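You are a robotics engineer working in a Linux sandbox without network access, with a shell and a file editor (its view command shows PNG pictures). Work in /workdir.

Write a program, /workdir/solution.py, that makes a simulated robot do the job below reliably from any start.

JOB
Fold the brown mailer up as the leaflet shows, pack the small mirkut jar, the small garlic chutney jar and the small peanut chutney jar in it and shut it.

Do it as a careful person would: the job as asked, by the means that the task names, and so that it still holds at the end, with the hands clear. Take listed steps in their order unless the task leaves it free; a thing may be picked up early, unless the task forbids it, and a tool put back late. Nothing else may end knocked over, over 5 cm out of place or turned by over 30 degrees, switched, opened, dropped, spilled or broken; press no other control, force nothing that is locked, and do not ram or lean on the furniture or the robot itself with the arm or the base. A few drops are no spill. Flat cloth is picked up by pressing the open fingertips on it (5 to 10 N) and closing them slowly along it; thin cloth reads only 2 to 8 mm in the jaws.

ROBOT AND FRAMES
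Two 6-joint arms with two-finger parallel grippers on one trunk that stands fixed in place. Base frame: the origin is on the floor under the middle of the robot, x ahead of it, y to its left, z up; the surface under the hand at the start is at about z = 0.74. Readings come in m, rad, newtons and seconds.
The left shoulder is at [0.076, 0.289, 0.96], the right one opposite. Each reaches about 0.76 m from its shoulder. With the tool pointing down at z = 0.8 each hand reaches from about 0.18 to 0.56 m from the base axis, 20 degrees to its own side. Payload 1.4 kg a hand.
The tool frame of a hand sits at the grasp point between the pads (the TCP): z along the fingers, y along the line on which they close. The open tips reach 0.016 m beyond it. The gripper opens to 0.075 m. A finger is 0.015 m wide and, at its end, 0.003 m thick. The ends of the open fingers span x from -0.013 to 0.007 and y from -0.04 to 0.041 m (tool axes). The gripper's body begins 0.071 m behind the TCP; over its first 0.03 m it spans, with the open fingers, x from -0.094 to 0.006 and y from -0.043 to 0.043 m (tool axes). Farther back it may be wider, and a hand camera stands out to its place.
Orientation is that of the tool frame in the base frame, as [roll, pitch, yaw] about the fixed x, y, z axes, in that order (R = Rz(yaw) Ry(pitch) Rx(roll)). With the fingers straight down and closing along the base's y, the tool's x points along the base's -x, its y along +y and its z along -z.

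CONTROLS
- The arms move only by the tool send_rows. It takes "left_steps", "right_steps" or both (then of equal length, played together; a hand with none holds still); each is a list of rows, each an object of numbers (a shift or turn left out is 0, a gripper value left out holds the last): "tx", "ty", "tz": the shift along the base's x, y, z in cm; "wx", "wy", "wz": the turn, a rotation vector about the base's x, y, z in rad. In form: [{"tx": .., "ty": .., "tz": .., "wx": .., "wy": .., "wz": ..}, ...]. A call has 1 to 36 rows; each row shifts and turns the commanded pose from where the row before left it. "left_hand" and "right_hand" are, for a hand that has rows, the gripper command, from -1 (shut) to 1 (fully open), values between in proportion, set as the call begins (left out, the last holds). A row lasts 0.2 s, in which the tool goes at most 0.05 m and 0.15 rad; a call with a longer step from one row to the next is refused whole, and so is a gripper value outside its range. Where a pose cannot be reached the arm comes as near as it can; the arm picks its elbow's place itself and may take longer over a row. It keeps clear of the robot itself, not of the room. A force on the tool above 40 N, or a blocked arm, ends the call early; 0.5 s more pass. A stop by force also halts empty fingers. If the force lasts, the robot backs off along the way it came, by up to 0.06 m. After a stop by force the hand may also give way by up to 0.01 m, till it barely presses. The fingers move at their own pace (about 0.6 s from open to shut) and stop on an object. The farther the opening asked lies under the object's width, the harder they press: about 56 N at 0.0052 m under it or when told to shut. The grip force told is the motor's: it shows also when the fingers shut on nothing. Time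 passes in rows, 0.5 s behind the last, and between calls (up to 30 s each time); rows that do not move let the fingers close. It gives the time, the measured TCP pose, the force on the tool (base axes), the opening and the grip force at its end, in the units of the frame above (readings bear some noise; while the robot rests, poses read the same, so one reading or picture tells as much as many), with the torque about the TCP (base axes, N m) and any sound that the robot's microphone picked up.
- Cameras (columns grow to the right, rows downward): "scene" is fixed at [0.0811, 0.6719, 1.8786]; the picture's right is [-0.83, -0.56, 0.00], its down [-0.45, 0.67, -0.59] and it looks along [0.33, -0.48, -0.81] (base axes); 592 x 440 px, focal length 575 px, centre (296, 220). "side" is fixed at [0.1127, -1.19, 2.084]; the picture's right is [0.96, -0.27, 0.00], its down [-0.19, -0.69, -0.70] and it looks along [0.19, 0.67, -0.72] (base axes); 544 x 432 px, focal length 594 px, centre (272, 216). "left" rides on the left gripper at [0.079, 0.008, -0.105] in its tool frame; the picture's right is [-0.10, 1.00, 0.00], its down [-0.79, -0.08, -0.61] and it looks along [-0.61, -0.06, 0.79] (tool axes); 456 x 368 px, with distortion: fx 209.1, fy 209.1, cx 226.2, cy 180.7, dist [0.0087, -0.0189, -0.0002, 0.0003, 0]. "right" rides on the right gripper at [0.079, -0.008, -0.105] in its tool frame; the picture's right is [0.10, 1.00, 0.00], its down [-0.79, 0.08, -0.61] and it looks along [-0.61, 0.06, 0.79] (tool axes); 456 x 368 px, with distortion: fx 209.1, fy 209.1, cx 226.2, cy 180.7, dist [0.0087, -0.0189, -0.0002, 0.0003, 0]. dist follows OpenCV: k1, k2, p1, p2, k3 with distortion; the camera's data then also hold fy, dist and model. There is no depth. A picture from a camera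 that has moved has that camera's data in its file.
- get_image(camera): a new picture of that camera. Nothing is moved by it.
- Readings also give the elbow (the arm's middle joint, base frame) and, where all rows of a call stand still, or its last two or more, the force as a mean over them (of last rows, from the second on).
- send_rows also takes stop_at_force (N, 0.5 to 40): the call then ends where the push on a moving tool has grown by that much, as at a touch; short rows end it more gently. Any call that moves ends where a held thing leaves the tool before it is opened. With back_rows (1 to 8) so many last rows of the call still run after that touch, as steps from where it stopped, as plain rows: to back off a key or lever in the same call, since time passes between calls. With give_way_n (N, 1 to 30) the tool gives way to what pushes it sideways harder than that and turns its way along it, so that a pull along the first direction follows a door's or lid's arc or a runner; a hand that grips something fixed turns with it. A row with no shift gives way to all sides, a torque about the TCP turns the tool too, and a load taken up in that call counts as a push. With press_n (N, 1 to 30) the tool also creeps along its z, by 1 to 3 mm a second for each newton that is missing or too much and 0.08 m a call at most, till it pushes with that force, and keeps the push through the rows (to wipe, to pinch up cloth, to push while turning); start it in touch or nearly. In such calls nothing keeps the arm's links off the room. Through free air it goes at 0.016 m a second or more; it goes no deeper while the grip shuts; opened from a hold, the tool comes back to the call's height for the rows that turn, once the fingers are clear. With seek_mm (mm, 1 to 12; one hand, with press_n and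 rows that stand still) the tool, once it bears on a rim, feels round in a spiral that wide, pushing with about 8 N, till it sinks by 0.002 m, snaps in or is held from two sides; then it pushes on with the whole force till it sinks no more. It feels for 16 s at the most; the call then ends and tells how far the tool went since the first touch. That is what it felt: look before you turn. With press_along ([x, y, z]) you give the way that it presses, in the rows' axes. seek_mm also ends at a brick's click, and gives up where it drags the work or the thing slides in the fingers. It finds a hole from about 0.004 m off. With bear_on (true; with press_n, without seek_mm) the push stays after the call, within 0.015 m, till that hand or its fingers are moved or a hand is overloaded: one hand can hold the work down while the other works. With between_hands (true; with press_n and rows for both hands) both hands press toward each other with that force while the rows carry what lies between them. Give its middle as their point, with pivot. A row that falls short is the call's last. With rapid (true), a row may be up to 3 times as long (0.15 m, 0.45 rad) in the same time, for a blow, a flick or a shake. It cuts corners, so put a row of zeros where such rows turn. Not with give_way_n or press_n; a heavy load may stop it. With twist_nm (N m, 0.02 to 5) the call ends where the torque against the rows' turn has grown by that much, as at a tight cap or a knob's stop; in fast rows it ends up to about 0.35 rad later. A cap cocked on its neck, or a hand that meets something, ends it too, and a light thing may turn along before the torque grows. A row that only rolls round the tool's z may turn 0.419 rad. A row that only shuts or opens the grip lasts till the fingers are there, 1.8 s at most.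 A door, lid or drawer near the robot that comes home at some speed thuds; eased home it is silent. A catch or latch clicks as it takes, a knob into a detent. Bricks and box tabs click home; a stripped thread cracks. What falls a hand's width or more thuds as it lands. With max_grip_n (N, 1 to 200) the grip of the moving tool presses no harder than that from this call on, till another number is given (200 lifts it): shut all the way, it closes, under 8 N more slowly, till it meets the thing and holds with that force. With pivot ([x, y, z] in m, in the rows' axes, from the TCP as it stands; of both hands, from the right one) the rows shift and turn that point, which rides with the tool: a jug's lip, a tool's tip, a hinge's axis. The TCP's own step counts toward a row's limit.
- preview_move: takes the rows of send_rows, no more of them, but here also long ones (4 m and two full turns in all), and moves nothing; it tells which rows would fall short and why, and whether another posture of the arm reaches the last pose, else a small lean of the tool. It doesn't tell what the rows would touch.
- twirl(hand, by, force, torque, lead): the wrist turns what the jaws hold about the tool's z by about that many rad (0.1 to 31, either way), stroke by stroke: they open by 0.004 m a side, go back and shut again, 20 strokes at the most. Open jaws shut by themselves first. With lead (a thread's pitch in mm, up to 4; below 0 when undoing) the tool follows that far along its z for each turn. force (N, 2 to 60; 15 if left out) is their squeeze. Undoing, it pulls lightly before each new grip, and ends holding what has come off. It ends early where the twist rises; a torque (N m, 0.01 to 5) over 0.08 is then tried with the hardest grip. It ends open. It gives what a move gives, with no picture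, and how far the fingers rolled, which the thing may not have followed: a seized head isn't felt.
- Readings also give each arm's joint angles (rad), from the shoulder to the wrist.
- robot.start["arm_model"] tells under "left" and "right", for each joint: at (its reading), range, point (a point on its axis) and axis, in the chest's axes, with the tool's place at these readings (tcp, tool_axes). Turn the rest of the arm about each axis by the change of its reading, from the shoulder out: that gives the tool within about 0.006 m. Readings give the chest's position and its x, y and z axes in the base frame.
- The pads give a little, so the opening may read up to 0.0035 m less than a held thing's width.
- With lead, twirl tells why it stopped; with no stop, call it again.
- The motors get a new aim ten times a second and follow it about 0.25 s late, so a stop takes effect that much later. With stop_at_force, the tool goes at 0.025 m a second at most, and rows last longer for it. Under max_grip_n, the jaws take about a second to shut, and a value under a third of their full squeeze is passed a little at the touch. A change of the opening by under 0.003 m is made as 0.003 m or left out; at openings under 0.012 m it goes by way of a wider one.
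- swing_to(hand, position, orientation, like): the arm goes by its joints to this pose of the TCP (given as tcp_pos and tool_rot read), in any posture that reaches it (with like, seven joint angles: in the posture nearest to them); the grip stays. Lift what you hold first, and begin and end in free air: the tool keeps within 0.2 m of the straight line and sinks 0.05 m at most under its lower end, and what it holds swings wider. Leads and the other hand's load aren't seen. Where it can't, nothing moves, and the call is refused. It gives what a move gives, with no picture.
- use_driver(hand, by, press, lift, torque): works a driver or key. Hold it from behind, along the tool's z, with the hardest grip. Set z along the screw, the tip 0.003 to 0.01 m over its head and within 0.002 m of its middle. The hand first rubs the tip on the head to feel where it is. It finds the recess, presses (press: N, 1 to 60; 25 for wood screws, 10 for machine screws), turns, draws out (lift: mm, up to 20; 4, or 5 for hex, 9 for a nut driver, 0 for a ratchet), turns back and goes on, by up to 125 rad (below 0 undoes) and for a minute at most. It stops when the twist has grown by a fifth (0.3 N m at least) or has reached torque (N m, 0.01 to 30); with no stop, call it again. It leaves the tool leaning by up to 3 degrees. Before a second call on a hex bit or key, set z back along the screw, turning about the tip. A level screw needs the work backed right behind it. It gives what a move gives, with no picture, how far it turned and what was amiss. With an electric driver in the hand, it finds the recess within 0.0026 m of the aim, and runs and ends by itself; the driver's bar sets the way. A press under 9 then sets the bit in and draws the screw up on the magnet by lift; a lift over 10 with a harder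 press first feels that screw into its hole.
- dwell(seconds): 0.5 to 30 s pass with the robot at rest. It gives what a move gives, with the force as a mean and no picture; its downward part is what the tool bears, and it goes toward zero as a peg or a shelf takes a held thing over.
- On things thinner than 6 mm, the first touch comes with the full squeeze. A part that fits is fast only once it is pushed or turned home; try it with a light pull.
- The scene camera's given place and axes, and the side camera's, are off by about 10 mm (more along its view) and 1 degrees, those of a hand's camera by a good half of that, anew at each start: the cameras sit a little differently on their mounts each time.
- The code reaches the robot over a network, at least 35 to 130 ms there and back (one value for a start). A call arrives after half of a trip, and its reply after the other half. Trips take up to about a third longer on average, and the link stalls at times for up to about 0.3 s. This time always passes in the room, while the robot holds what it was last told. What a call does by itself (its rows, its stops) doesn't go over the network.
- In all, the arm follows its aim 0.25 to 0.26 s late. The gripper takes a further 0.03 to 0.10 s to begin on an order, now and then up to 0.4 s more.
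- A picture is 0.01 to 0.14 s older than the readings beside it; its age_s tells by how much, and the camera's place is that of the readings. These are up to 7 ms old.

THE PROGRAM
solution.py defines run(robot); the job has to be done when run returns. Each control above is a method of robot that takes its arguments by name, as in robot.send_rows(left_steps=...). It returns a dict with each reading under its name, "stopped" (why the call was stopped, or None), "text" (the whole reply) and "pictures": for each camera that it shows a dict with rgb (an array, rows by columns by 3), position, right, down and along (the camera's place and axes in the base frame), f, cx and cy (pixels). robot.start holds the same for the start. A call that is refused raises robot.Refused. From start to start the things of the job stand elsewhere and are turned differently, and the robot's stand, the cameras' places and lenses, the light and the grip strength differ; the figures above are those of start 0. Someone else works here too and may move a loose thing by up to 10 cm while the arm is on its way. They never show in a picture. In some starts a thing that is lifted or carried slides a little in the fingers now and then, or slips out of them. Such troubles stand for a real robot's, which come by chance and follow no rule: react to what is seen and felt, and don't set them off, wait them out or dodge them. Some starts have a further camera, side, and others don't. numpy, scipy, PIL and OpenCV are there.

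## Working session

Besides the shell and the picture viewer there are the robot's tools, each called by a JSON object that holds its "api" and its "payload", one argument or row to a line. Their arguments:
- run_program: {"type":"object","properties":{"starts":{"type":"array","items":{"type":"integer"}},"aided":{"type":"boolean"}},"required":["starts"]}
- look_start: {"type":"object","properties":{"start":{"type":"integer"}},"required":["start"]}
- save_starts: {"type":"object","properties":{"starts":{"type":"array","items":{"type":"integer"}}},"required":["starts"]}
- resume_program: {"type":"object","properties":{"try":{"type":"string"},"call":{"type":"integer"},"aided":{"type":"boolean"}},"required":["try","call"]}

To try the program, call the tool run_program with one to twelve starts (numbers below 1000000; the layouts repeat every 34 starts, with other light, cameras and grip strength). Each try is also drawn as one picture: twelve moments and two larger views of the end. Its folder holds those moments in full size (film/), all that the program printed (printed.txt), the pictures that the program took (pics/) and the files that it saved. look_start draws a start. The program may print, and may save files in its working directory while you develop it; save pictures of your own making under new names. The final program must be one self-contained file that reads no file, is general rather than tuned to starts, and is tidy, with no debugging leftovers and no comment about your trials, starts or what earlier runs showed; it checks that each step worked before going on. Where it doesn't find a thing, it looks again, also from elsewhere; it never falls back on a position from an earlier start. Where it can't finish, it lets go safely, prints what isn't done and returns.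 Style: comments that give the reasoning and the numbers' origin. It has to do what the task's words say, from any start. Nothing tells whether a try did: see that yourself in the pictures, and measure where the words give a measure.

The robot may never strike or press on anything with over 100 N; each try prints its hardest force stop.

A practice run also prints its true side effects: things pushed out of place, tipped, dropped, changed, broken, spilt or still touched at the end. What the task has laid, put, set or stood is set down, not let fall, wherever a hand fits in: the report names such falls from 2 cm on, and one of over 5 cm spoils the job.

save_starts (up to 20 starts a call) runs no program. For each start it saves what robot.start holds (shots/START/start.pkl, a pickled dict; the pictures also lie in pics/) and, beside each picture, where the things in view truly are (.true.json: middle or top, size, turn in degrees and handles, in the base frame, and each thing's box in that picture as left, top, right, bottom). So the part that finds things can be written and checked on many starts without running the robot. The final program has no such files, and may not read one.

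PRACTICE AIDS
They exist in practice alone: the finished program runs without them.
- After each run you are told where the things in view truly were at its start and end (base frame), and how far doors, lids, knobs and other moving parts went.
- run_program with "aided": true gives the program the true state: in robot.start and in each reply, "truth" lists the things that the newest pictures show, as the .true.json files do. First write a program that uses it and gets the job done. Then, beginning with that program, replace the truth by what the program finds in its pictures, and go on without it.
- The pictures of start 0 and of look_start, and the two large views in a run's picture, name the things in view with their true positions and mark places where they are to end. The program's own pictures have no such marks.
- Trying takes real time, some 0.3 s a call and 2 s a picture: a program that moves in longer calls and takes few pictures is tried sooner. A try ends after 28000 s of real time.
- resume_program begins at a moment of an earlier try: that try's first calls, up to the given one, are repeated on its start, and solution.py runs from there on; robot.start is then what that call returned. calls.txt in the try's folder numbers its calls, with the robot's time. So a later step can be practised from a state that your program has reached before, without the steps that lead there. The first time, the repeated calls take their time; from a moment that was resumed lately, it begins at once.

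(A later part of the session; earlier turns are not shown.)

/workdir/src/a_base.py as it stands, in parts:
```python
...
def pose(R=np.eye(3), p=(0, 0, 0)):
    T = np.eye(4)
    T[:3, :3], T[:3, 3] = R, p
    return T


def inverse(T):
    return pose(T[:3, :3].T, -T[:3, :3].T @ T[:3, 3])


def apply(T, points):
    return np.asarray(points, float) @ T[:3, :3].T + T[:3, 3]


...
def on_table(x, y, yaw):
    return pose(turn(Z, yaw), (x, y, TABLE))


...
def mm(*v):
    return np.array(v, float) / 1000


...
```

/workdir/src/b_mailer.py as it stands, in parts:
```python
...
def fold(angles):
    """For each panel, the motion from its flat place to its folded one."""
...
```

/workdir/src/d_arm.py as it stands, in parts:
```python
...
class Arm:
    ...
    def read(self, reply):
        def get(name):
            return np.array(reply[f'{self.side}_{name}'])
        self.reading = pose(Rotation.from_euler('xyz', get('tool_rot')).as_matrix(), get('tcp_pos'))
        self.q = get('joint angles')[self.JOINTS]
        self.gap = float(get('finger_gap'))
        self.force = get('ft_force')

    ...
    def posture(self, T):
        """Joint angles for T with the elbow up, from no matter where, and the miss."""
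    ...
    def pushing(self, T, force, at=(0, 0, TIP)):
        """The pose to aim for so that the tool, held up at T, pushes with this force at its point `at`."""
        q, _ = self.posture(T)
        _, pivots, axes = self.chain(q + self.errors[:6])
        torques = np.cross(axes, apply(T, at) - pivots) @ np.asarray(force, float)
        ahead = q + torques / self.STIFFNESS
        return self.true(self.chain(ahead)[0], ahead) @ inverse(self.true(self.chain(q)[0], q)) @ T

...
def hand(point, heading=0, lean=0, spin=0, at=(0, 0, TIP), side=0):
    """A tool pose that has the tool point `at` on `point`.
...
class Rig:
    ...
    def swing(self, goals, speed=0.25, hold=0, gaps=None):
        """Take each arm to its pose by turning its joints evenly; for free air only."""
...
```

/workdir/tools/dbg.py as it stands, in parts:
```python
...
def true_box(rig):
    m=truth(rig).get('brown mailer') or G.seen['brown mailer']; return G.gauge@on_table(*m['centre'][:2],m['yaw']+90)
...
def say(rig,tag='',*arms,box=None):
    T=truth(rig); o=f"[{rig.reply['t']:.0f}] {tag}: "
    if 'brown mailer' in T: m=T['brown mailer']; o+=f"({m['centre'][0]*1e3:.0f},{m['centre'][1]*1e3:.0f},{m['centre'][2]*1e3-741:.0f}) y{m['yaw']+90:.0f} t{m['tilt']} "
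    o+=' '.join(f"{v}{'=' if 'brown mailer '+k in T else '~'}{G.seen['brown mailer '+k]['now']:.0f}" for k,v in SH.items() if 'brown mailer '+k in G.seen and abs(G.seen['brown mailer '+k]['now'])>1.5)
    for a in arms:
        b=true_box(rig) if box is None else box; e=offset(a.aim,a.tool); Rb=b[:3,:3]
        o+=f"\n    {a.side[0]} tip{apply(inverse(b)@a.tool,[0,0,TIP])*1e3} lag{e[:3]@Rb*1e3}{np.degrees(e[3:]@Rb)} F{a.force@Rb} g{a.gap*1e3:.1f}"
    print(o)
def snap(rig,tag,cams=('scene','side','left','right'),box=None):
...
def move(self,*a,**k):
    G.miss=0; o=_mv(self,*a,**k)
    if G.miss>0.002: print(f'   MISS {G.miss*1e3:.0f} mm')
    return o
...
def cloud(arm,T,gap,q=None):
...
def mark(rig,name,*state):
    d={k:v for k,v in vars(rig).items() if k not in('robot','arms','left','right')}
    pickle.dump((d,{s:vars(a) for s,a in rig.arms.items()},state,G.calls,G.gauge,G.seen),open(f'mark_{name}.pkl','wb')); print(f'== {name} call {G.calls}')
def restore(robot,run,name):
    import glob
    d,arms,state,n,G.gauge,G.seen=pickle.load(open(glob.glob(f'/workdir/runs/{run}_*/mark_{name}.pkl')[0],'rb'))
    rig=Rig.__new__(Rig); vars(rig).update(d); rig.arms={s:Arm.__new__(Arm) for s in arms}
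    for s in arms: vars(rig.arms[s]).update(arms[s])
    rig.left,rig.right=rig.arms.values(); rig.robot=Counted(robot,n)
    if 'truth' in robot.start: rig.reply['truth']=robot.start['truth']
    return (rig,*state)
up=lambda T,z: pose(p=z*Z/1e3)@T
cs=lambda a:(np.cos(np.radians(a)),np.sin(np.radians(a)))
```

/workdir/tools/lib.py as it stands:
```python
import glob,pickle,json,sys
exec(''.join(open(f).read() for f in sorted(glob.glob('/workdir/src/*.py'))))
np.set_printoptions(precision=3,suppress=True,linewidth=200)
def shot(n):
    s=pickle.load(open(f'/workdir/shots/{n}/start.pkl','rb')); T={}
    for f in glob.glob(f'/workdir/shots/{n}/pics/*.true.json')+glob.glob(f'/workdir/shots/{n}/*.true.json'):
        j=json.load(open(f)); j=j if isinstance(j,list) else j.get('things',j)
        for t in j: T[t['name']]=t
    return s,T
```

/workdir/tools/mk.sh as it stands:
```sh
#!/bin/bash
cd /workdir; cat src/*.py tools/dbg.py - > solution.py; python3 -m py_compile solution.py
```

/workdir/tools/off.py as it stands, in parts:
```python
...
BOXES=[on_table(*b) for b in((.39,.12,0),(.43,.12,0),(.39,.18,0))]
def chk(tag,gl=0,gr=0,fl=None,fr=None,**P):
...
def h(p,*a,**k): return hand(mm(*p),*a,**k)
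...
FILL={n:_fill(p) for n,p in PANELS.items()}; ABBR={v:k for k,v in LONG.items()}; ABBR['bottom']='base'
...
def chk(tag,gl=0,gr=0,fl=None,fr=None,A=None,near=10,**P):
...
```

```bash
cd /workdir; python3 tools/sheet.py 033 scene,side 0,1 4 400; python3 - <<'E'
exec(open('tools/off.py').read())
hold=h((0,-58,3),0,12,90,side=15)
B=lambda b,hd,lean,Yt=62,r=120: h((56.5+r*cs(b)[0]+7*cs(b)[1],Yt,r*cs(b)[1]),hd,lean,90)
for b,hd,lean in ((45,-75,70),(70,-85,65),(76,-85,65),(90,-90,55)):
    chk(f'b{b}',A=dict(F=76,B=b,lW=20),l=B(b,hd,lean),r=hold,near=15)
E
```

```text
b45: l:j5=19 r:j4=63 d115/115 | l:j5=20 r:j4=57 d117/117 | l:j5=18 r:j4=52 d112/112 |  low [72, 71]
      card  l.body-lW:1 l.finger-L:1@-26 l.finger-lW:0@-64 r.body-F:14 r.finger-base:1@-0
b70: l:j5=23 r:j4=63 d90/90 | l:j5=23 r:j4=57 d90/90 | l:j4=11 r:j4=52 d90/90 |  low [108, 71]
      card  l.body-lW:1 l.finger-L:1@0 l.finger-lW:1@-34 r.body-F:14 r.finger-base:1@-0
b76: l:j5=23 r:j4=63 d80/80 | l:j5=23 r:j4=57 d80/80 | l:j4=13 r:j4=52 d80/80 |  low [112, 71]
      card  l.body-lW:3 l.finger-L:0@-28 l.finger-lW:0@-58 r.body-F:14 r.finger-base:1@-0
b90: l:j4=29 r:j4=63 d61/61 | l:j4=21 r:j4=57 d61/61 | l:j4=15 r:j4=52 d61/61 |  low [132, 71]
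      card  l.finger-L:1@-6 l.finger-lW:1@-32 r.body-F:14 r.finger-base:1@-0 r.arm-T:10
```

View /workdir/v/s.png

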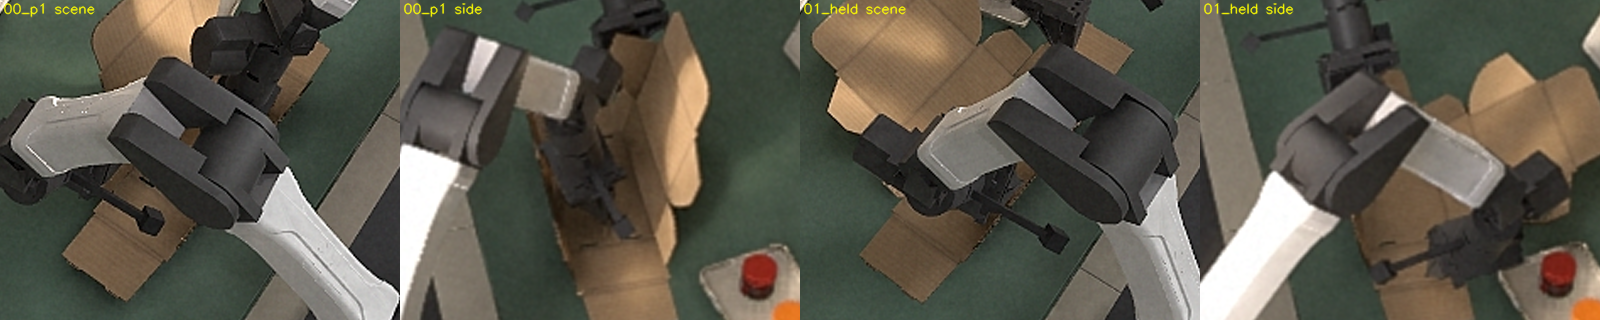

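```bash
cd /workdir; cat > tools/touch.py <<'E'
"touch.py RUN idx : what is near what in a snap"
import sys,glob
exec(open('/workdir/tools/off.py').read())
run=sorted(glob.glob(f'/workdir/runs/{sys.argv[1]}*'))[-1] if sys.argv[1]!='last' else sorted(glob.glob('/workdir/runs/*'))[-1]
fs=sorted(glob.glob(run+'/snap_*.pkl'))
for i in eval('np.r_['+sys.argv[2]+']'):
    d=pickle.load(open(fs[i],'rb')); m=[t for t in d['last']['truth'] if t['name']=='brown mailer']
    b=d['gauge']@on_table(*m[0]['centre'][:2],m[0]['yaw']+90) if m else d['box']; fr=fold(d['ang']); o=fs[i].split('snap_')[1]
    for a in (L,R):
        T,g=d['tools'][a.side]; C=apply(inverse(b),cloud(a,T,g,a.posture(T)[0])); nb,nf=len(_B),2*len(_F)
        for part,Q in (('body',C[:nb]),('finger',C[nb:nb+nf]),('arm',C[nb+nf:])):
            t=cKDTree(Q)
            for n,F in FILL.items():
                W=apply(fr[n],F); dd,ii=t.query(W,distance_upper_bound=float(sys.argv[3])/1e3 if len(sys.argv)>3 else .012); j=dd.argmin()
                if dd[j]<1: o+=f"\n  {a.side[0]}.{part}-{ABBR[n]}:{dd[j]*1e3:.0f} card{F[j][:2]*1e3} tool{apply(inverse(T)@b,Q[ii[j]])*1e3}"
    print(o)
E
python3 tools/touch.py 033 0 30; python3 tools/sheet.py 033 scene,side 0 2 700
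```

```text
00_p1.pkl
  l.body-lW:13 card[208.  145.5] tool[-16. -34. -68.]
  l.finger-B:26 card[123.5  95. ] tool[-8.  4. 14.]
  l.finger-L:20 card[161.8  87.7] tool[-26.  -8.  -2.]
  l.finger-lbe:27 card[121.7  95. ] tool[-8.  4. 14.]
  l.finger-lW:1 card[157.  132.7] tool[ -6.  -0. -16.]
  r.body-F:11 card[-123.5  -86.2] tool[ -0.  44. -68.]
  r.body-rfe:12 card[-121.7  -95. ] tool[  6.  44. -68.]
  r.finger-base:1 card[ -6.5 -58.2] tool[-0. -2. 16.]
  r.finger-F:23 card[-123.5  -20. ] tool[-62.  22. -48.]
  r.finger-rO:30 card[-16.6 -98.2] tool[8. 8. 0.]
```

View /workdir/v/s.png

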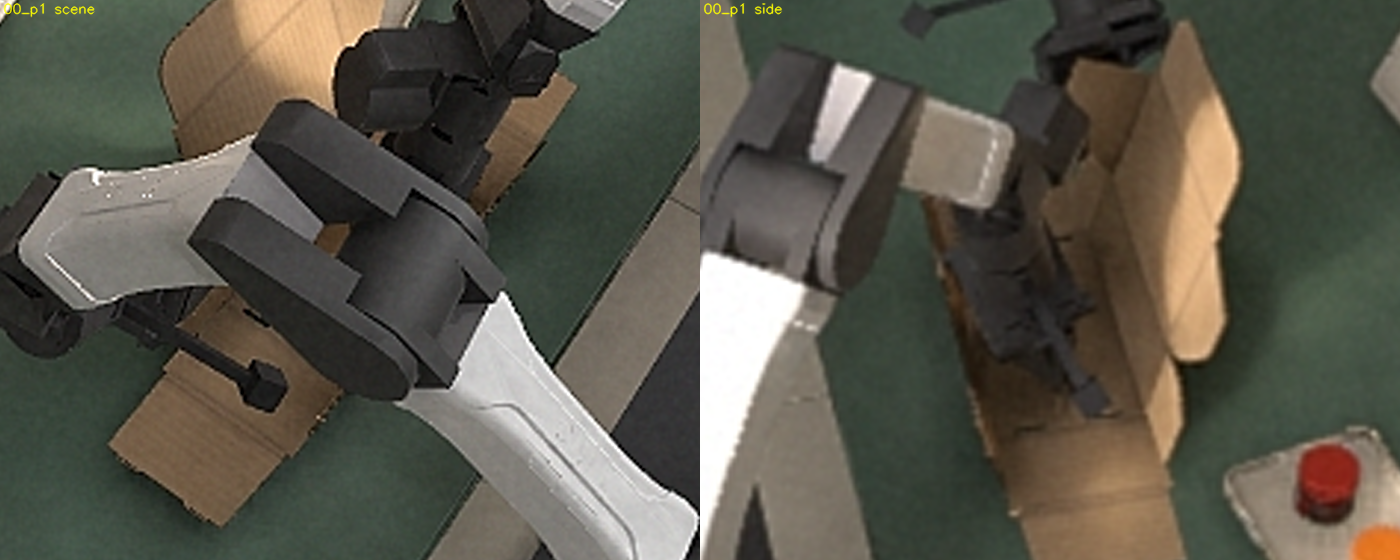

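```bash
cd /workdir; python3 - <<'E'
exec(open('tools/off.py').read())
hold=h((10,-58,3),0,12,90,side=15); hold2=h((0,-160,3),0,0,0,side=28)
def B(b,hd,lean,r=207,off=7): return h((56.5+r*cs(b)[0]+off*cs(b)[1],83,r*cs(b)[1]-off*cs(b)[0]),hd,lean,90,at=mm(0,0,-14))
for b,hd,lean in ((15,-45,72),(21,-50,75),(45,-65,80),(70,-75,80),(90,-80,80),(120,-85,80),(147,-85,70),(155,-85,70)):
    chk(f'b{b}',A=dict(F=76,B=min(b,149)),l=B(b,hd,lean),r=hold if b<=90 else hold2,near=20)
E
```

```text
b15: l:j5=42 r:j4=62 d115/115 | l:j2=38 r:j4=56 d115/115 | l:j5=36 r:j4=51 d115/115 |  low [21, 71]
      card  l.body-lW:1 l.finger-L:10@-52 l.finger-T:1@-38 l.finger-lW:2@-80 r.finger-base:1@-0
b21: l:j5=36 r:j4=62 d118/118 | l:j5=36 r:j4=56 d118/118 | l:j5=30 r:j4=51 d118/118 |  low [39, 71]
      card  l.body-lW:1 l.finger-L:12@-50 l.finger-T:2@-38 l.finger-lW:5@-80 r.finger-base:1@-0
b45: l:j5=19 r:j4=62 d105/105 | l:j5=19 r:j4=56 d105/105 | l:j5=14 r:j4=51 d104/104 |  low [106, 71]
      card  l.body-lW:8 l.finger-L:14@-44 l.finger-T:1@-32 l.finger-lW:15@-64 r.finger-base:1@-0
b70: l:j5=11 r:j4=62 d95/95 | l:j5=11 r:j4=56 d94/94 | l:j5=8 r:j4=51 d96/96 |  low [157, 71]
      card  l.body-lW:12 l.finger-L:14@-40 l.finger-T:0@-32 l.finger-lW:20@-44 r.finger-base:1@-0
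b90: l:j5=8 r:j4=62 d43/43 | l:j5=8 r:j4=56 d42/42 | l:MISS3 r:j4=51 d43/43 |  low [172, 71]
      card  l.body-lW:18 l.finger-L:16@-28 l.finger-T:1@-26 r.body-L:20 r.finger-base:1@-0 r.arm-L:12 r.arm-T:2
b120: l:j5=9 r:j5=63 dinf/inf | l:j5=9 r:j4=59 dinf/inf | l:MISS30 r:j5=65 dinf/inf |  low [148, 55]
      card  l.body-lW:16 l.finger-L:15@-36 l.finger-T:0@-10 r.body-rW:16 r.finger-rbe:16@-30 r.finger-rO:1@0 r.finger-rT:2@-2 r.finger-rI:6@-8
b147: l:j5=19 r:j5=63 dinf/inf | l:j5=19 r:j4=59 dinf/inf | l:j5=25 r:j5=65 dinf/inf |  low [95, 55]
      card  l.body-lW:14 l.finger-L:8@-14 l.finger-T:1@0 l.finger-lW:13@-30 r.finger-rbe:13@-16 r.finger-rO:1@0 r.finger-rT:2@-2 r.finger-rI:6@-8
b155: l:j5=19 r:j5=63 DECK5 dinf/inf | l:j5=19 r:j4=59 dinf/inf | l:j5=26 r:j5=65 DECK5 dinf/inf |  low [70, 55]
      card  l.body-lW:5 l.finger-L:1@-22 l.finger-T:1@-22 l.finger-lW:1@-56 r.finger-rbe:13@-16 r.finger-rO:1@0 r.finger-rT:2@-2 r.finger-rI:6@-8
```

```bash
cd /workdir; tools/mk.sh <<'E'
def run(robot):
    rig,box=restore(robot,'030','front'); L,R=rig.left,rig.right
    box=true_box(rig)
    V=lambda *f: box[:3,:3]@np.array(f,float)
    H=lambda p,*a,**k: box@hand(mm(*p),*a,**k)
    def B(b,hd,lean,r=214,off=7,Yt=83): return H((56.5+r*cs(b)[0]+off*cs(b)[1],Yt,r*cs(b)[1]-off*cs(b)[0]),hd,lean,90,at=mm(0,0,-14))
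    hold2=H((0,-160,3),0,0,0,side=28)
    rig.move({R:[up(hold2,90),up(hold2,10)]},gaps={R:0},speed=.15)
    rig.move({R:[hold2,R.pushing(hold2,V(0,4,-18))],L:[L.aim,H((25,15,3),0,5,0,side=-25)]},speed=.04)
    rig.move({L:H((15,60,110),0,5,0,side=-25)}); say(rig,'held')
    rig.swing({L:up(B(13,-55,68,Yt=160),90)})
    rig.move({L:[B(13,-55,68,Yt=160),B(13,-55,68)]},speed=.1); say(rig,'under',L,R,box=box); snap(rig,'under',('scene','side'))
    for b,hd,lean in ((25,-60,75),(45,-68,80),(60,-72,80),(75,-75,80),(90,-78,80),(105,-80,80),(120,-83,80),(135,-85,75),(150,-85,70)):
        rig.move({L:B(b,hd,lean)},speed=.15); say(rig,f'b{b}')
    rig.move({L:[]},hold=25); say(rig,'held',L,R,box=box); snap(rig,'held',('scene','side'))
    rig.move({L:[B(125,-83,80),B(100,-80,80),B(75,-75,80),B(65,-75,80),B(65,-75,80,Yt=170)]},speed=.15,hold=2); say(rig,'free'); snap(rig,'free',('scene','side'))
    rig.move({R:[hold2,up(hold2,80)]},speed=.12,hold=2); say(rig,'off'); snap(rig,'off',('scene','side'))
    mark(rig,'back',box)
E
```

```text
(no output)
```

{"api": "resume_program", "payload": {
  "try": "030_start0",
  "call": 36,
  "aided": true
}}

```text
start 0: the program ran to its end; ended at 87 s after 25 calls; force stops 0; side effects: none; picture: runs/034_start0/film.png
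truly, at the start (base frame, m): brown mailer middle [0.384, 0.118, 0.741], turned -84.0 degrees; small mirkut jar middle [0.551, -0.104, 0.766], turned -152.0 degrees; brown mailer inside top [0.388, 0.118, 0.743], turned -84.0 degrees; small garlic chutney jar middle [0.563, -0.185, 0.766], turned -152.0 degrees; small peanut chutney jar middle [0.575, -0.266, 0.766], turned -152.0 degrees; brown mailer front wall middle [0.295, 0.108, 0.741], turned to 0.0 degrees (shut 90.0, open 0.0); brown mailer right front ear middle [0.309, -0.011, 0.741], turned to -0.0 degrees (shut 90.0, open 0.0); brown mailer right outer wall middle [0.398, -0.014, 0.741], turned to -0.0 degrees (shut 90.0, open 0.0); brown mailer left front ear middle [0.283, 0.228, 0.741], turned to -0.0 degrees (shut 90.0, open 0.0); brown mailer right wall top middle [0.402, -0.05, 0.741], turned to 0.0 degrees (shut 90.0, open 0.0); brown mailer back wall middle [0.474, 0.127, 0.741], turned to -0.0 degrees (shut 90.0, open 0.0); brown mailer left outer wall middle [0.37, 0.249, 0.741], turned to -0.0 degrees (shut 90.0, open 0.0); brown mailer right back ear middle [0.485, 0.008, 0.741], turned to 0.0 degrees (shut 90.0, open 0.0); rice tin middle [0.365, -0.585, 0.762], turned -90.0 degrees; brown mailer right inner wall middle [0.406, -0.086, 0.741], turned to 0.0 degrees (shut 90.0, open 0.0); brown mailer left wall top middle [0.366, 0.286, 0.741], turned to 0.0 degrees (shut 90.0, open 0.0)
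truly, at the end (base frame, m): brown mailer middle [0.383, 0.118, 0.742], turned -82.0 degrees; small mirkut jar middle [0.551, -0.104, 0.766], turned -152.0 degrees; brown mailer inside top [0.387, 0.118, 0.743], turned -82.0 degrees; small garlic chutney jar middle [0.563, -0.185, 0.766], turned -152.0 degrees; small peanut chutney jar middle [0.575, -0.266, 0.766], turned -152.0 degrees; brown mailer right wall top middle [0.406, -0.049, 0.742], turned to 1.3 degrees (shut 90.0, open 0.0); brown mailer right inner wall middle [0.411, -0.085, 0.742], turned to -0.0 degrees (shut 90.0, open 0.0); brown mailer right lid wing middle [0.473, 0.017, 0.862], turned to 0.1 degrees (shut 90.0, open 0.0); brown mailer right outer wall middle [0.401, -0.013, 0.741], turned to -0.0 degrees (shut 90.0, open 0.0); brown mailer right front ear middle [0.336, -0.01, 0.773], turned to -0.6 degrees (shut 90.0, open 0.0); brown mailer right back ear middle [0.463, 0.007, 0.773], turned to -1.1 degrees (shut 90.0, open 0.0); brown mailer left lid wing middle [0.443, 0.239, 0.862], turned to 0.1 degrees (shut 90.0, open 0.0); brown mailer tuck flap middle [0.466, 0.129, 0.946], turned to 1.5 degrees (shut 90.0, open 0.0); brown mailer left back ear middle [0.43, 0.245, 0.773], turned to -1.1 degrees (shut 90.0, open 0.0); brown mailer lid middle [0.458, 0.128, 0.862], turned to 6.2 degrees (shut 90.0, open 0.0); brown mailer front wall middle [0.32, 0.109, 0.774], turned to 76.0 degrees (shut 90.0, open 0.0)
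truly, parts that move: brown mailer front wall turns from 90 (shut) to 0 (open) degrees: 0 at the start, 0 to 76.1 on the way, 76 at the end; brown mailer right front ear turns from 90 (shut) to 0 (open) degrees: -0 at the start, -0.6 to -0 on the way, -0.6 at the end; brown mailer right outer wall turns from 90 (shut) to 0 (open) degrees: -0 at the start, -0 to 2.3 on the way, -0 at the end; brown mailer left front ear turns from 90 (shut) to 0 (open) degrees: -0 at the start, -0.6 to -0 on the way, -0.6 at the end; brown mailer right wall top turns from 90 (shut) to 0 (open) degrees: 0 at the start, 0 to 1.3 on the way, 1.3 at the end; brown mailer back wall turns from 90 (shut) to 0 (open) degrees: -0 at the start, -0 to 97.4 on the way, 78.2 at the end; brown mailer left outer wall turns from 90 (shut) to 0 (open) degrees: -0 at the start, -0 to 0.3 on the way, 0.3 at the end; brown mailer right back ear turns from 90 (shut) to 0 (open) degrees: 0 at the start, -4.3 to 0.1 on the way, -1.1 at the end
[60] held: (388,117,1) y6 t0 F=76 B=21
[65] under: (388,117,1) y6 t0 F=76 B~21
    l tip[278.   62.3  24.2] lag[ 4.4 -2.2  5.8][ 0.3 -0.6  0.2] F[ 9.7  1.2 -5.6] g0.0
    r tip[  -0.2 -161.8    0.8] lag[-16.2 -16.9 -48.2][-6.8  0.6  1.8] F[ 0.3 -3.2 16.9] g0.0
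[66] b25: (388,117,1) y6 t0 F=76 B~21
[67] b45: (388,117,5) y6 t2 F=76 B~21 rO=2 L=4
[68] b60: (388,117,6) y6 t3 F=76 B~21 rO=2 L=8
[69] b75: (385,117,7) y7 t3 F=76 B~21 rO=2 L=9
[70] b90: (385,117,6) y7 t3 F~76 B=81 rO=2 L=9
[71] b105: (384,118,5) y8 t2 F~76 B=97 rO=2 L=9
[72] b120: (384,118,3) y8 t2 F=76 B~97 rO=2 L=9
[73] b135: (384,118,1) y8 t0 F=76 B~97 L=8
[74] b150: (384,118,1) y8 t0 F=76 B~97 rbe=-3 L=18 T=2
[80] held: (383,118,1) y8 t0 F=76 B~97 rbe=-4 L=17 T=2
    l tip[-118.3   55.5  107.9] lag[-4.5 -0.7 -4.7][ 1.5  1.2 -0.1] F[2.1 1.  0.7] g0.0
    r tip[  -0.3 -160.2    0.9] lag[-16.2 -18.5 -48.3][-7.   0.8  1.5] F[ 0.2 -3.5 18.3] g0.0
[84] free: (383,118,1) y8 t0 F=76 B=78 L~17
[87] off: (383,118,1) y8 t0 F=76 B~78 L=6
== back call 61
```

```bash
cd /workdir; sed -n '/^def run(robot)/,$p' solution.py > cache/exp034.py; python3 tools/sheet.py 034 scene,side all 4 400
```

```text
(no output)
```

View /workdir/v/s.png

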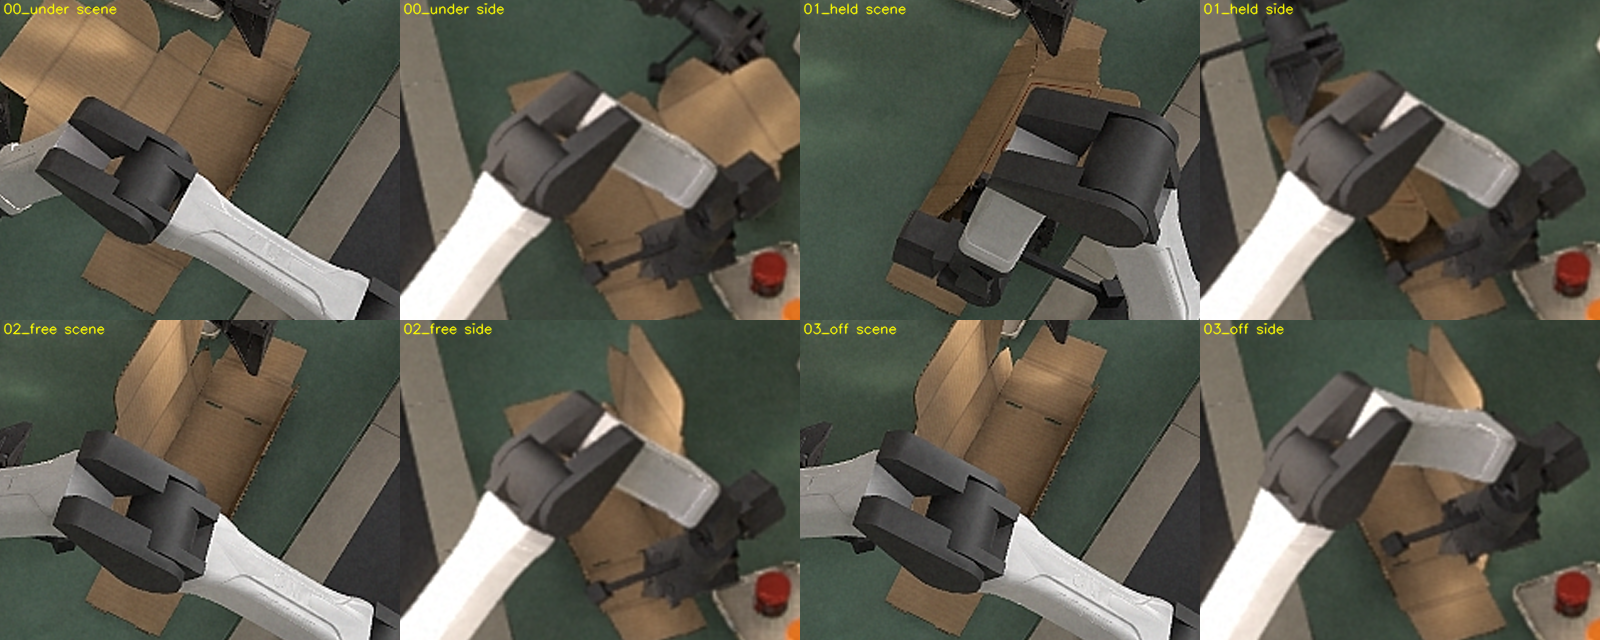

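```bash
cd /workdir; python3 - <<'E'
exec(open('tools/off.py').read())
def ear(s,e,phi,hd,lean=42,d=38,off=5,wall=80,ht=22):
    n=('left' if s>0 else 'right')+(' back ear' if e>0 else ' front ear')
    p=apply(fold({'front':wall,'back':wall,n:phi})[n],mm(e*(56.5+ht),s*(95+d),-off))
    return hand(p,-s*hd,lean,0)
for s in (-1,1):
    hold=h((0,-s*58,3),0,15,s*90,side=s*15)
    for e in (-1,1):
        k='rl'[s>0]+'fb'[e>0]+'e'
        for phi,hd,off in (((0,55,15),(45,60,5),(90,70,5),(140,85,5)) if e<0 else ((0,60,22),(30,60,6),(90,55,5),(140,60,5))):
            P={'rl'[s>0]:ear(s,e,phi,hd,off=off),'lr'[s>0]:hold}
            chk(f'{k} {phi}',A={'F':80,'B':80,'L':4,k:phi,**({k[0]+'fe':75} if e>0 else {})},near=8,**P)
E
```

```text
rfe 0: r:j3=33 l:j3=42 d100/100 | r:j3=40 l:j6=48 d100/100 | r:j3=45 l:j3=38 d100/100 |  low [37, 68]
      card  r.finger-rfe:1@-22 l.body-F:5 l.finger-base:0@-0
rfe 45: r:j3=42 l:j3=42 d94/94 | r:j3=51 l:j6=48 d94/94 | r:j3=53 l:j3=38 d94/94 |  low [44, 68]
      card  r.finger-rfe:1@-4 l.body-F:5 l.finger-base:0@-0
rfe 90: r:j3=52 l:j3=42 d73/73 | r:j3=61 l:j6=48 d73/73 | r:j3=63 l:j3=38 d73/73 |  low [47, 68]
      card  r.finger-rfe:1@-10 l.body-F:5 l.finger-base:0@-0
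rfe 140: r:j5=61 l:j3=42 d46/46 | r:j5=59 l:j6=48 d46/46 | r:j5=64 l:j3=38 d46/46 |  low [45, 68]
      card  r.finger-rfe:1@-22 l.body-F:5 l.finger-base:0@-0
rbe 0: r:j5=68 l:j3=42 d100/100 | r:j5=67 l:j6=48 d100/100 | r:j2=71 l:j3=38 d100/100 |  low [36, 68]
      card  r.body-rW:1 r.finger-rbe:1@-28 r.finger-rW:1@-76 l.body-F:5 l.finger-base:0@-0
rbe 30: r:j3=61 l:j3=42 d93/93 | r:j5=68 l:j6=48 d93/93 | r:j3=71 l:j3=38 d93/93 |  low [42, 68]
      card  r.body-rW:1 r.finger-rbe:1@-22 r.finger-rW:2@-76 l.body-F:5 l.finger-base:0@-0
rbe 90: r:j3=58 l:j3=42 d63/63 | r:j3=68 l:j6=48 d63/63 | r:j3=70 l:j3=38 d63/63 |  low [47, 68]
      card  r.finger-rbe:1@-20 l.body-F:5 l.finger-base:0@-0
rbe 140: r:j3=67 l:j3=42 d35/35 | r:j5=73 l:j6=48 d35/35 | r:j2=72 l:j3=38 d35/35 |  low [45, 68]
      card  r.body-L:2 r.body-rW:3 r.finger-rbe:2@-18 l.body-F:5 l.finger-base:0@-0
lfe 0: l:j3=17 r:j4=67 d100/100 | l:j3=26 r:j4=62 d100/100 | l:j3=24 r:j4=56 d100/100 |  low [37, 68]
      card  l.finger-lfe:1@-24 r.body-F:5 r.finger-base:1@0
lfe 45: l:j3=28 r:j4=67 d93/93 | l:j3=38 r:j4=62 d94/94 | l:j3=35 r:j4=56 d89/89 |  low [44, 68]
      card  l.finger-lfe:1@-4 r.body-F:5 r.finger-base:1@0
lfe 90: l:j3=37 r:j4=67 d71/71 | l:j3=47 r:j4=62 d73/73 | l:j6=37 r:j4=56 d67/67 |  low [47, 68]
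      card  l.finger-lfe:0@-22 r.body-F:5 r.finger-base:1@0
lfe 140: l:j6=40 r:j4=67 d46/46 | l:j6=39 r:j4=62 d46/46 | l:j6=24 r:j4=56 d44/44 |  low [45, 68]
      card  l.finger-lfe:1@-14 r.body-F:5 r.finger-base:1@0
lbe 0: l:j5=51 r:j4=67 d96/96 | l:j5=51 r:j4=62 d96/96 | l:j5=48 r:j4=56 d94/94 |  low [36, 68]
      card  l.body-lW:1 l.finger-lbe:1@-28 l.finger-lW:1@-80 r.body-F:5 r.finger-base:1@0
lbe 30: l:j3=50 r:j4=67 d81/81 | l:j5=51 r:j4=62 d83/83 | l:j5=48 r:j4=56 d79/79 |  low [42, 68]
      card  l.body-lW:1 l.finger-lbe:1@-20 l.finger-lW:2@-72 r.body-F:5 r.finger-base:1@0
lbe 90: l:j3=39 r:j4=67 d51/51 | l:j3=50 r:j4=62 d54/54 | l:j3=43 r:j4=56 d47/47 |  low [47, 68]
      card  l.finger-lbe:1@-12 r.body-F:5 r.finger-base:1@0
lbe 140: l:j3=43 r:j4=67 d30/30 | l:j3=54 r:j4=62 d32/32 | l:j3=46 r:j4=56 d26/26 |  low [45, 68]
      card  l.body-L:3 l.body-lW:4 l.finger-lbe:2@-18 r.body-F:5 r.finger-base:1@0
```

```bash
cd /workdir; python3 - <<'E'
exec(open('tools/off.py').read())
BOXES[:]=BOXES[:1]+[on_table(.43,.18,0)]
def ear(s,e,phi,hd,lean=42,spin=0,d=38,off=5,wall=80,ht=22):
    n=('left' if s>0 else 'right')+(' back ear' if e>0 else ' front ear')
    p=apply(fold({'front':wall,'back':wall,n:phi})[n],mm(e*(56.5+ht),s*(95+d),-off))
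    return hand(p,-s*hd,lean,-s*spin)
for s in (-1,1):
    hold=h((10,-s*58,3),0,13,s*90,side=s*15)
    for e in (1,):
        k='rl'[s>0]+'fb'[e>0]+'e'
        for phi,hd,lean,spin,off in ((0,75,55,-90,16),(30,65,55,-80,6),(60,55,52,-40,5),(90,50,48,0,5),(140,55,45,25,5)):
            P={'rl'[s>0]:ear(s,e,phi,hd,lean,spin,off=off),'lr'[s>0]:hold}
            chk(f'{k} {phi}',A={'F':80,'B':80,'L':4,k:phi,**({k[0]+'fe':75} if e>0 else {})},near=12,**P)
E
```

```text
rbe 0: r:j5=44 l:j3=47 d156/156 | r:j5=48 l:j6=38 d156/156 |  low [30, 70]
      card  r.finger-rbe:1@-28 l.finger-base:0@-0 l.arm-T:10
rbe 30: r:j5=54 l:j3=47 d144/144 | r:j5=57 l:j6=38 d144/144 |  low [37, 70]
      card  r.finger-rbe:0@-22 l.finger-base:0@-0 l.arm-T:10
rbe 60: r:j3=49 l:j3=47 d125/125 | r:j4=65 l:j6=38 d125/125 |  low [27, 70]
      card  r.finger-rbe:2@-12 l.finger-base:0@-0 l.arm-T:10
rbe 90: r:j3=51 l:j3=47 d72/72 | r:j3=71 l:j6=38 d72/72 |  low [31, 70]
      card  r.finger-rfe:9@-44 r.finger-rbe:1@-20 l.finger-base:0@-0 l.arm-T:10
rbe 140: r:j3=60 l:j3=47 d32/32 | r:j2=69 l:j6=38 d32/32 |  low [38, 70]
      card  r.body-rfe:8 r.finger-rfe:3@-64 r.finger-rbe:4@-2 l.finger-base:0@-0 l.arm-T:10
lbe 0: l:j5=33 r:j4=63 d156/156 | l:j4=31 r:j4=45 d156/156 |  low [32, 70]
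      card  l.finger-lbe:2@-28 r.finger-base:1@0
lbe 30: l:j5=34 r:j4=63 d144/144 | l:j5=33 r:j4=45 d144/144 |  low [37, 70]
      card  l.finger-lbe:0@-22 r.finger-base:1@0
lbe 60: l:j5=42 r:j4=63 d119/119 | l:j5=39 r:j4=45 d118/118 |  low [27, 70]
      card  l.finger-lbe:2@-12 r.finger-base:1@0
lbe 90: l:j3=32 r:j4=63 d63/63 | l:j3=46 r:j4=45 d62/62 |  low [31, 70]
      card  l.finger-lfe:9@-44 l.finger-lbe:1@-20 r.finger-base:1@0
lbe 140: l:j3=34 r:j4=63 d32/32 | l:j6=44 r:j4=45 d32/32 |  low [38, 70]
      card  l.body-lfe:8 l.finger-lfe:3@-64 l.finger-lbe:3@-2 r.finger-base:1@0
```

```bash
cd /workdir; tools/mk.sh <<'E'
def run(robot):
    rig,box=restore(robot,'034','back'); L,R=rig.left,rig.right
    V=lambda *f: box[:3,:3]@np.array(f,float)
    H=lambda p,*a,**k: box@hand(mm(*p),*a,**k)
    def ear(s,e,phi,hd,lean=42,spin=0,off=5,d=38,wall=80,ht=22):
        n=('left' if s>0 else 'right')+(' back ear' if e>0 else ' front ear')
        p=apply(fold({'front':wall,'back':wall,n:phi})[n],mm(e*(56.5+ht),s*(95+d),-off))
        return box@hand(p,-s*hd,lean,-s*spin)
    for s,W,K in ((-1,R,L),(1,L,R)):
        box=true_box(rig)
        hold=H((10,-s*58,3),0,13,s*90,side=s*15)
        first=ear(s,1,0,75,55,-90,24)
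        out=pose(p=V(0,s*.05,.03))@first
        if s<0: rig.move({K:H((-10,170,200),-50,50,50)})
        rig.swing({K:up(hold,100),W:up(out,60)})
        rig.move({K:up(hold,10),W:out},speed=.12)
        rig.move({K:[hold,K.pushing(hold,V(0,s*2,-20))],W:[first]},speed=.04); say(rig,'ready',K,W,box=box)
        for a in ((0,75,55,-90,12),(30,65,55,-80,6),(60,55,52,-40,5),(90,52,48,0,4),(115,55,46,15,3),(145,60,45,25,2)):
            rig.move({W:ear(s,1,*a)},speed=.1); say(rig,f'be{a[0]}')
        rig.move({W:[]},hold=10); say(rig,'held',W,box=box); snap(rig,'be',('scene','side'))
        rig.move({W:[ear(s,1,100,60,45,10,10),ear(s,1,70,70,45,0,25),H((0,s*185,30),-s*65,42),H((-80,s*185,25),-s*55,42),ear(s,-1,0,55,42,0,20)]},speed=.15); say(rig,'next')
        for a in ((0,55,42,0,8),(45,60,42,0,5),(90,70,42,0,4),(115,78,42,0,3),(145,85,42,0,2)):
            rig.move({W:ear(s,-1,*a)},speed=.1); say(rig,f'fe{a[0]}')
        rig.move({W:[]},hold=10); say(rig,'held',W,box=box); snap(rig,'fe',('scene','side'))
        rig.move({W:[ear(s,-1,100,75,42,0,10),ear(s,-1,70,70,42,0,25),H((-40,s*190,60),-s*65,42),H((-40,s*190,130),-s*65,30)]},speed=.15)
        rig.move({K:[hold,up(hold,110)]},speed=.12); say(rig,'done'); snap(rig,'done',('scene','side'))
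    mark(rig,'ears',box)
E
```

```text
(no output)
```

{"api": "resume_program", "payload": {
  "try": "034_start0",
  "call": 61,
  "aided": true
}}

```text
start 0: the program ran to its end; ended at 159 s after 51 calls; force stops 0; side effects: none; picture: runs/035_start0/film.png
truly, at the start (base frame, m): brown mailer middle [0.384, 0.118, 0.741], turned -84.0 degrees; small mirkut jar middle [0.551, -0.104, 0.766], turned -152.0 degrees; brown mailer inside top [0.388, 0.118, 0.743], turned -84.0 degrees; small garlic chutney jar middle [0.563, -0.185, 0.766], turned -152.0 degrees; small peanut chutney jar middle [0.575, -0.266, 0.766], turned -152.0 degrees; brown mailer front wall middle [0.295, 0.108, 0.741], turned to 0.0 degrees (shut 90.0, open 0.0); brown mailer right front ear middle [0.309, -0.011, 0.741], turned to -0.0 degrees (shut 90.0, open 0.0); brown mailer right outer wall middle [0.398, -0.014, 0.741], turned to -0.0 degrees (shut 90.0, open 0.0); brown mailer left front ear middle [0.283, 0.228, 0.741], turned to -0.0 degrees (shut 90.0, open 0.0); brown mailer right wall top middle [0.402, -0.05, 0.741], turned to 0.0 degrees (shut 90.0, open 0.0); brown mailer back wall middle [0.474, 0.127, 0.741], turned to -0.0 degrees (shut 90.0, open 0.0); brown mailer left outer wall middle [0.37, 0.249, 0.741], turned to -0.0 degrees (shut 90.0, open 0.0); brown mailer right back ear middle [0.485, 0.008, 0.741], turned to 0.0 degrees (shut 90.0, open 0.0); rice tin middle [0.365, -0.585, 0.762], turned -90.0 degrees; brown mailer right inner wall middle [0.406, -0.086, 0.741], turned to 0.0 degrees (shut 90.0, open 0.0); brown mailer left wall top middle [0.366, 0.286, 0.741], turned to 0.0 degrees (shut 90.0, open 0.0)
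truly, at the end (base frame, m): brown mailer middle [0.383, 0.105, 0.741], turned -87.0 degrees; small mirkut jar middle [0.552, -0.103, 0.766], turned -151.0 degrees; brown mailer inside top [0.387, 0.105, 0.743], turned -87.0 degrees; small garlic chutney jar middle [0.563, -0.185, 0.766], turned -152.0 degrees; small peanut chutney jar middle [0.575, -0.266, 0.766], turned -152.0 degrees; brown mailer right front ear middle [0.329, -0.018, 0.773], turned to 5.8 degrees (shut 90.0, open 0.0); brown mailer right outer wall middle [0.391, -0.027, 0.742], turned to 0.0 degrees (shut 90.0, open 0.0); brown mailer right back ear middle [0.431, 0.003, 0.778], turned to 67.1 degrees (shut 90.0, open 0.0); brown mailer front wall middle [0.319, 0.101, 0.774], turned to 75.7 degrees (shut 90.0, open 0.0); brown mailer right wall top middle [0.393, -0.064, 0.742], turned to 0.9 degrees (shut 90.0, open 0.0); brown mailer right lid wing middle [0.45, 0.008, 0.864], turned to 57.9 degrees (shut 90.0, open 0.0); brown mailer back wall middle [0.448, 0.109, 0.774], turned to 75.7 degrees (shut 90.0, open 0.0); brown mailer right inner wall middle [0.395, -0.1, 0.742], turned to 0.0 degrees (shut 90.0, open 0.0); brown mailer left front ear middle [0.313, 0.221, 0.773], turned to 1.2 degrees (shut 90.0, open 0.0); brown mailer left inner wall middle [0.371, 0.31, 0.742], turned to -0.2 degrees (shut 90.0, open 0.0); brown mailer left wall top middle [0.374, 0.274, 0.742], turned to -0.2 degrees (shut 90.0, open 0.0)
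truly, parts that move: brown mailer front wall turns from 90 (shut) to 0 (open) degrees: 0 at the start, 0 to 102.9 on the way, 75.7 at the end; brown mailer right front ear turns from 90 (shut) to 0 (open) degrees: -0 at the start, -0.6 to 18.4 on the way, 5.8 at the end; brown mailer right outer wall turns from 90 (shut) to 0 (open) degrees: -0 at the start, -2.3 to 2.3 on the way, 0 at the end; brown mailer left front ear turns from 90 (shut) to 0 (open) degrees: -0 at the start, -0.6 to 8.2 on the way, 1.2 at the end; brown mailer right wall top turns from 90 (shut) to 0 (open) degrees: 0 at the start, 0 to 1.8 on the way, 0.9 at the end; brown mailer back wall turns from 90 (shut) to 0 (open) degrees: -0 at the start, -0 to 97.4 on the way, 75.7 at the end; brown mailer left outer wall turns from 90 (shut) to 0 (open) degrees: -0 at the start, -0 to 0.7 on the way, 0.3 at the end; brown mailer right back ear turns from 90 (shut) to 0 (open) degrees: 0 at the start, -4.3 to 121.4 on the way, 67.1 at the end
W=67
[108] held: (388,121,0) y11 t0 F=76 B=71 rbe=121 L~6 rW=58
    r tip[ 33.1 -72.8  25.7] lag[2.9 6.6 1.5][ 1.2 -0.7  1.1] F[-2.8 -2.2  1. ] g0.0
[111] next: (388,121,0) y11 t0 F=76 B=71 rbe~121 L~6 rW~58
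[112] fe0: (388,121,0) y11 t0 F=76 B=71 rbe=67 L~6 rW~58
[113] fe45: (388,121,0) y11 t0 F=93 B=71 rfe=11 rbe=67 L~6 rW~58
[114] fe90: (389,122,1) y11 t0 F=101 B=71 rfe=18 rbe=67 L~6 rW~58
[115] fe115: (389,122,1) y11 t1 F=103 B=71 rfe=18 rbe=67 rO=-2 rT=2 L~6 rW~58
[116] fe145: (388,123,0) y11 t0 F=102 B=71 rfe=5 rbe=67 L~6 rW~58
[119] held: (388,123,0) y11 t0 F=102 B=71 rfe=5 rbe=67 L~6 rW~58
    r tip[-47.7 -75.4  23.1] lag[11.4  9.2  4. ][ 1.7 -2.1  0.9] F[-3.4 -1.8  0.3] g0.0
[124] done: (391,122,0) y12 t0 F=76 B=71 rfe=6 rbe~67 L=6 rW~58
[134] ready: (390,122,0) y12 t0 F=76 B=69 rfe=6 rbe=67 L~6 rW~58
    r tip[  6.4 -56.8   0.3] lag[-62.7 -34.4 -68.7][-6.3 13.7 -0.7] F[-3.3 -3.4 19.8] g0.0
    l tip[ 85.5 134.7  20.6] lag[-0.1 -1.7 -1.9][-0.   0.4  0.4] F[ 0.3 -0.1  0.5] g0.0
[135] be0: (390,122,0) y12 t0 F=76 B=69 rfe=6 rbe=67 lbe=8 L~6 rW~58
[136] be30: (390,122,0) y12 t0 F=76 B=80 rfe=6 rbe=67 lbe=25 L~6 rW~58
[137] be60: (390,122,0) y12 t0 F=76 B=82 rfe=6 rbe=67 lbe=46 L~6 rW~58
[139] be90: (400,118,0) y7 t0 F=76 B=79 rfe=6 rbe=67 lbe=22 L~6 rW~58
[140] be115: (400,118,0) y7 t0 F=76 B=79 rfe=6 rbe=67 lbe=22 L~6 rW~58
[141] be145: (400,118,0) y7 t0 F=76 B=79 rfe=6 rbe=67 lbe=22 L~6 rW~58 lW=7
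[144] held: (400,118,0) y7 t0 F=76 B=79 rfe=6 rbe=67 lbe=22 L~6 rW~58 lW=7
    l tip[35.4 68.1 28. ] lag[ 0.7 -2.2 -0.6][ 0.  -0.  -0.4] F[-1.1  0.9  0.5] g0.0
   DECK -1 mm
   extra {'left hand out of reach, approached as far as the arm can': "row 10 (row 10: the arm would meet the robot's body; short by 0.009 m and 0.017 rad)"}
[147] next: (400,118,0) y7 t0 F=76 B=79 rfe=6 rbe=67 lbe~22 L~6 rW=58 lW~7
[148] fe0: (400,118,0) y7 t0 F=76 B=79 rfe=6 rbe=67 lbe~22 L~6 rW=58 lW~7
[149] fe45: (400,118,0) y7 t0 F=86 B=79 rfe=6 lfe=8 rbe=67 lbe~22 L~6 rW=58 lW~7
[150] fe90: (400,118,0) y7 t0 F=99 B=79 rfe=6 lfe=7 rbe=67 lbe=22 L~6 rW~58 lW~7
[151] fe115: (400,118,0) y7 t0 F=102 B=79 rfe=6 lfe=2 rbe=67 lbe=22 L~6 rW~58 lW~7
[152] fe145: (400,118,0) y7 t0 F=100 B=79 rfe=6 lfe=2 rbe=67 lbe=22 L~6 rW=58 lW~7
[154] held: (400,118,0) y7 t0 F=100 B=79 rfe=6 lfe=3 rbe=67 lbe=22 L~6 rW=58 lW~7
    l tip[-43.7  70.1  23.5] lag[ 7.6 -4.1  3.8][-0.4 -1.1 -0.8] F[-2.1  2.2  0.4] g0.0
[159] done: (383,105,0) y3 t0 F=76 B=76 rfe=6 rbe=67 lbe~22 L~6 rW=58 lW~7
== ears call 112
```

```bash
cd /workdir; head -14 runs/035*/printed.txt; python3 tools/sheet.py 035 scene,side all 4 400
```

```text
[98] ready: (383,118,0) y8 t0 F=76 B=78 L~6
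    l tip[ 8.9 58.8  4.2] lag[-51.1  19.3 -37.6][ 3.3 10.9  0.3] F[-3.   1.7 22. ] g0.0
    r tip[  91.  -132.8   34.7] lag[ -5.4  -0.1 -15.7][-0.8  1.5 -0.3] F[-2.9 -1.   3.5] g0.0
[99] be0: (383,118,0) y8 t0 F=76 B=78 L~6
[100] be30: (383,118,0) y8 t0 F=76 B=85 rbe=19 L~6
[102] be60: (383,118,0) y8 t0 F=76 B=85 rbe=44 L~6
[103] be90: (388,121,0) y11 t0 F=76 B=86 rbe=70 L~6 rW=86
[104] be115: (388,121,0) y11 t0 F=76 B=83 rbe=94 L~6 rW=106
[105] be145: (388,121,0) y11 t0 F=76 B=71 rbe=121 L~6 rW=67
[108] held: (388,121,0) y11 t0 F=76 B=71 rbe=121 L~6 rW=58
    r tip[ 33.1 -72.8  25.7] lag[2.9 6.6 1.5][ 1.2 -0.7  1.1] F[-2.8 -2.2  1. ] g0.0
[111] next: (388,121,0) y11 t0 F=76 B=71 rbe~121 L~6 rW~58
[112] fe0: (388,121,0) y11 t0 F=76 B=71 rbe=67 L~6 rW~58
[113] fe45: (388,121,0) y11 t0 F=93 B=71 rfe=11 rbe=67 L~6 rW~58
```

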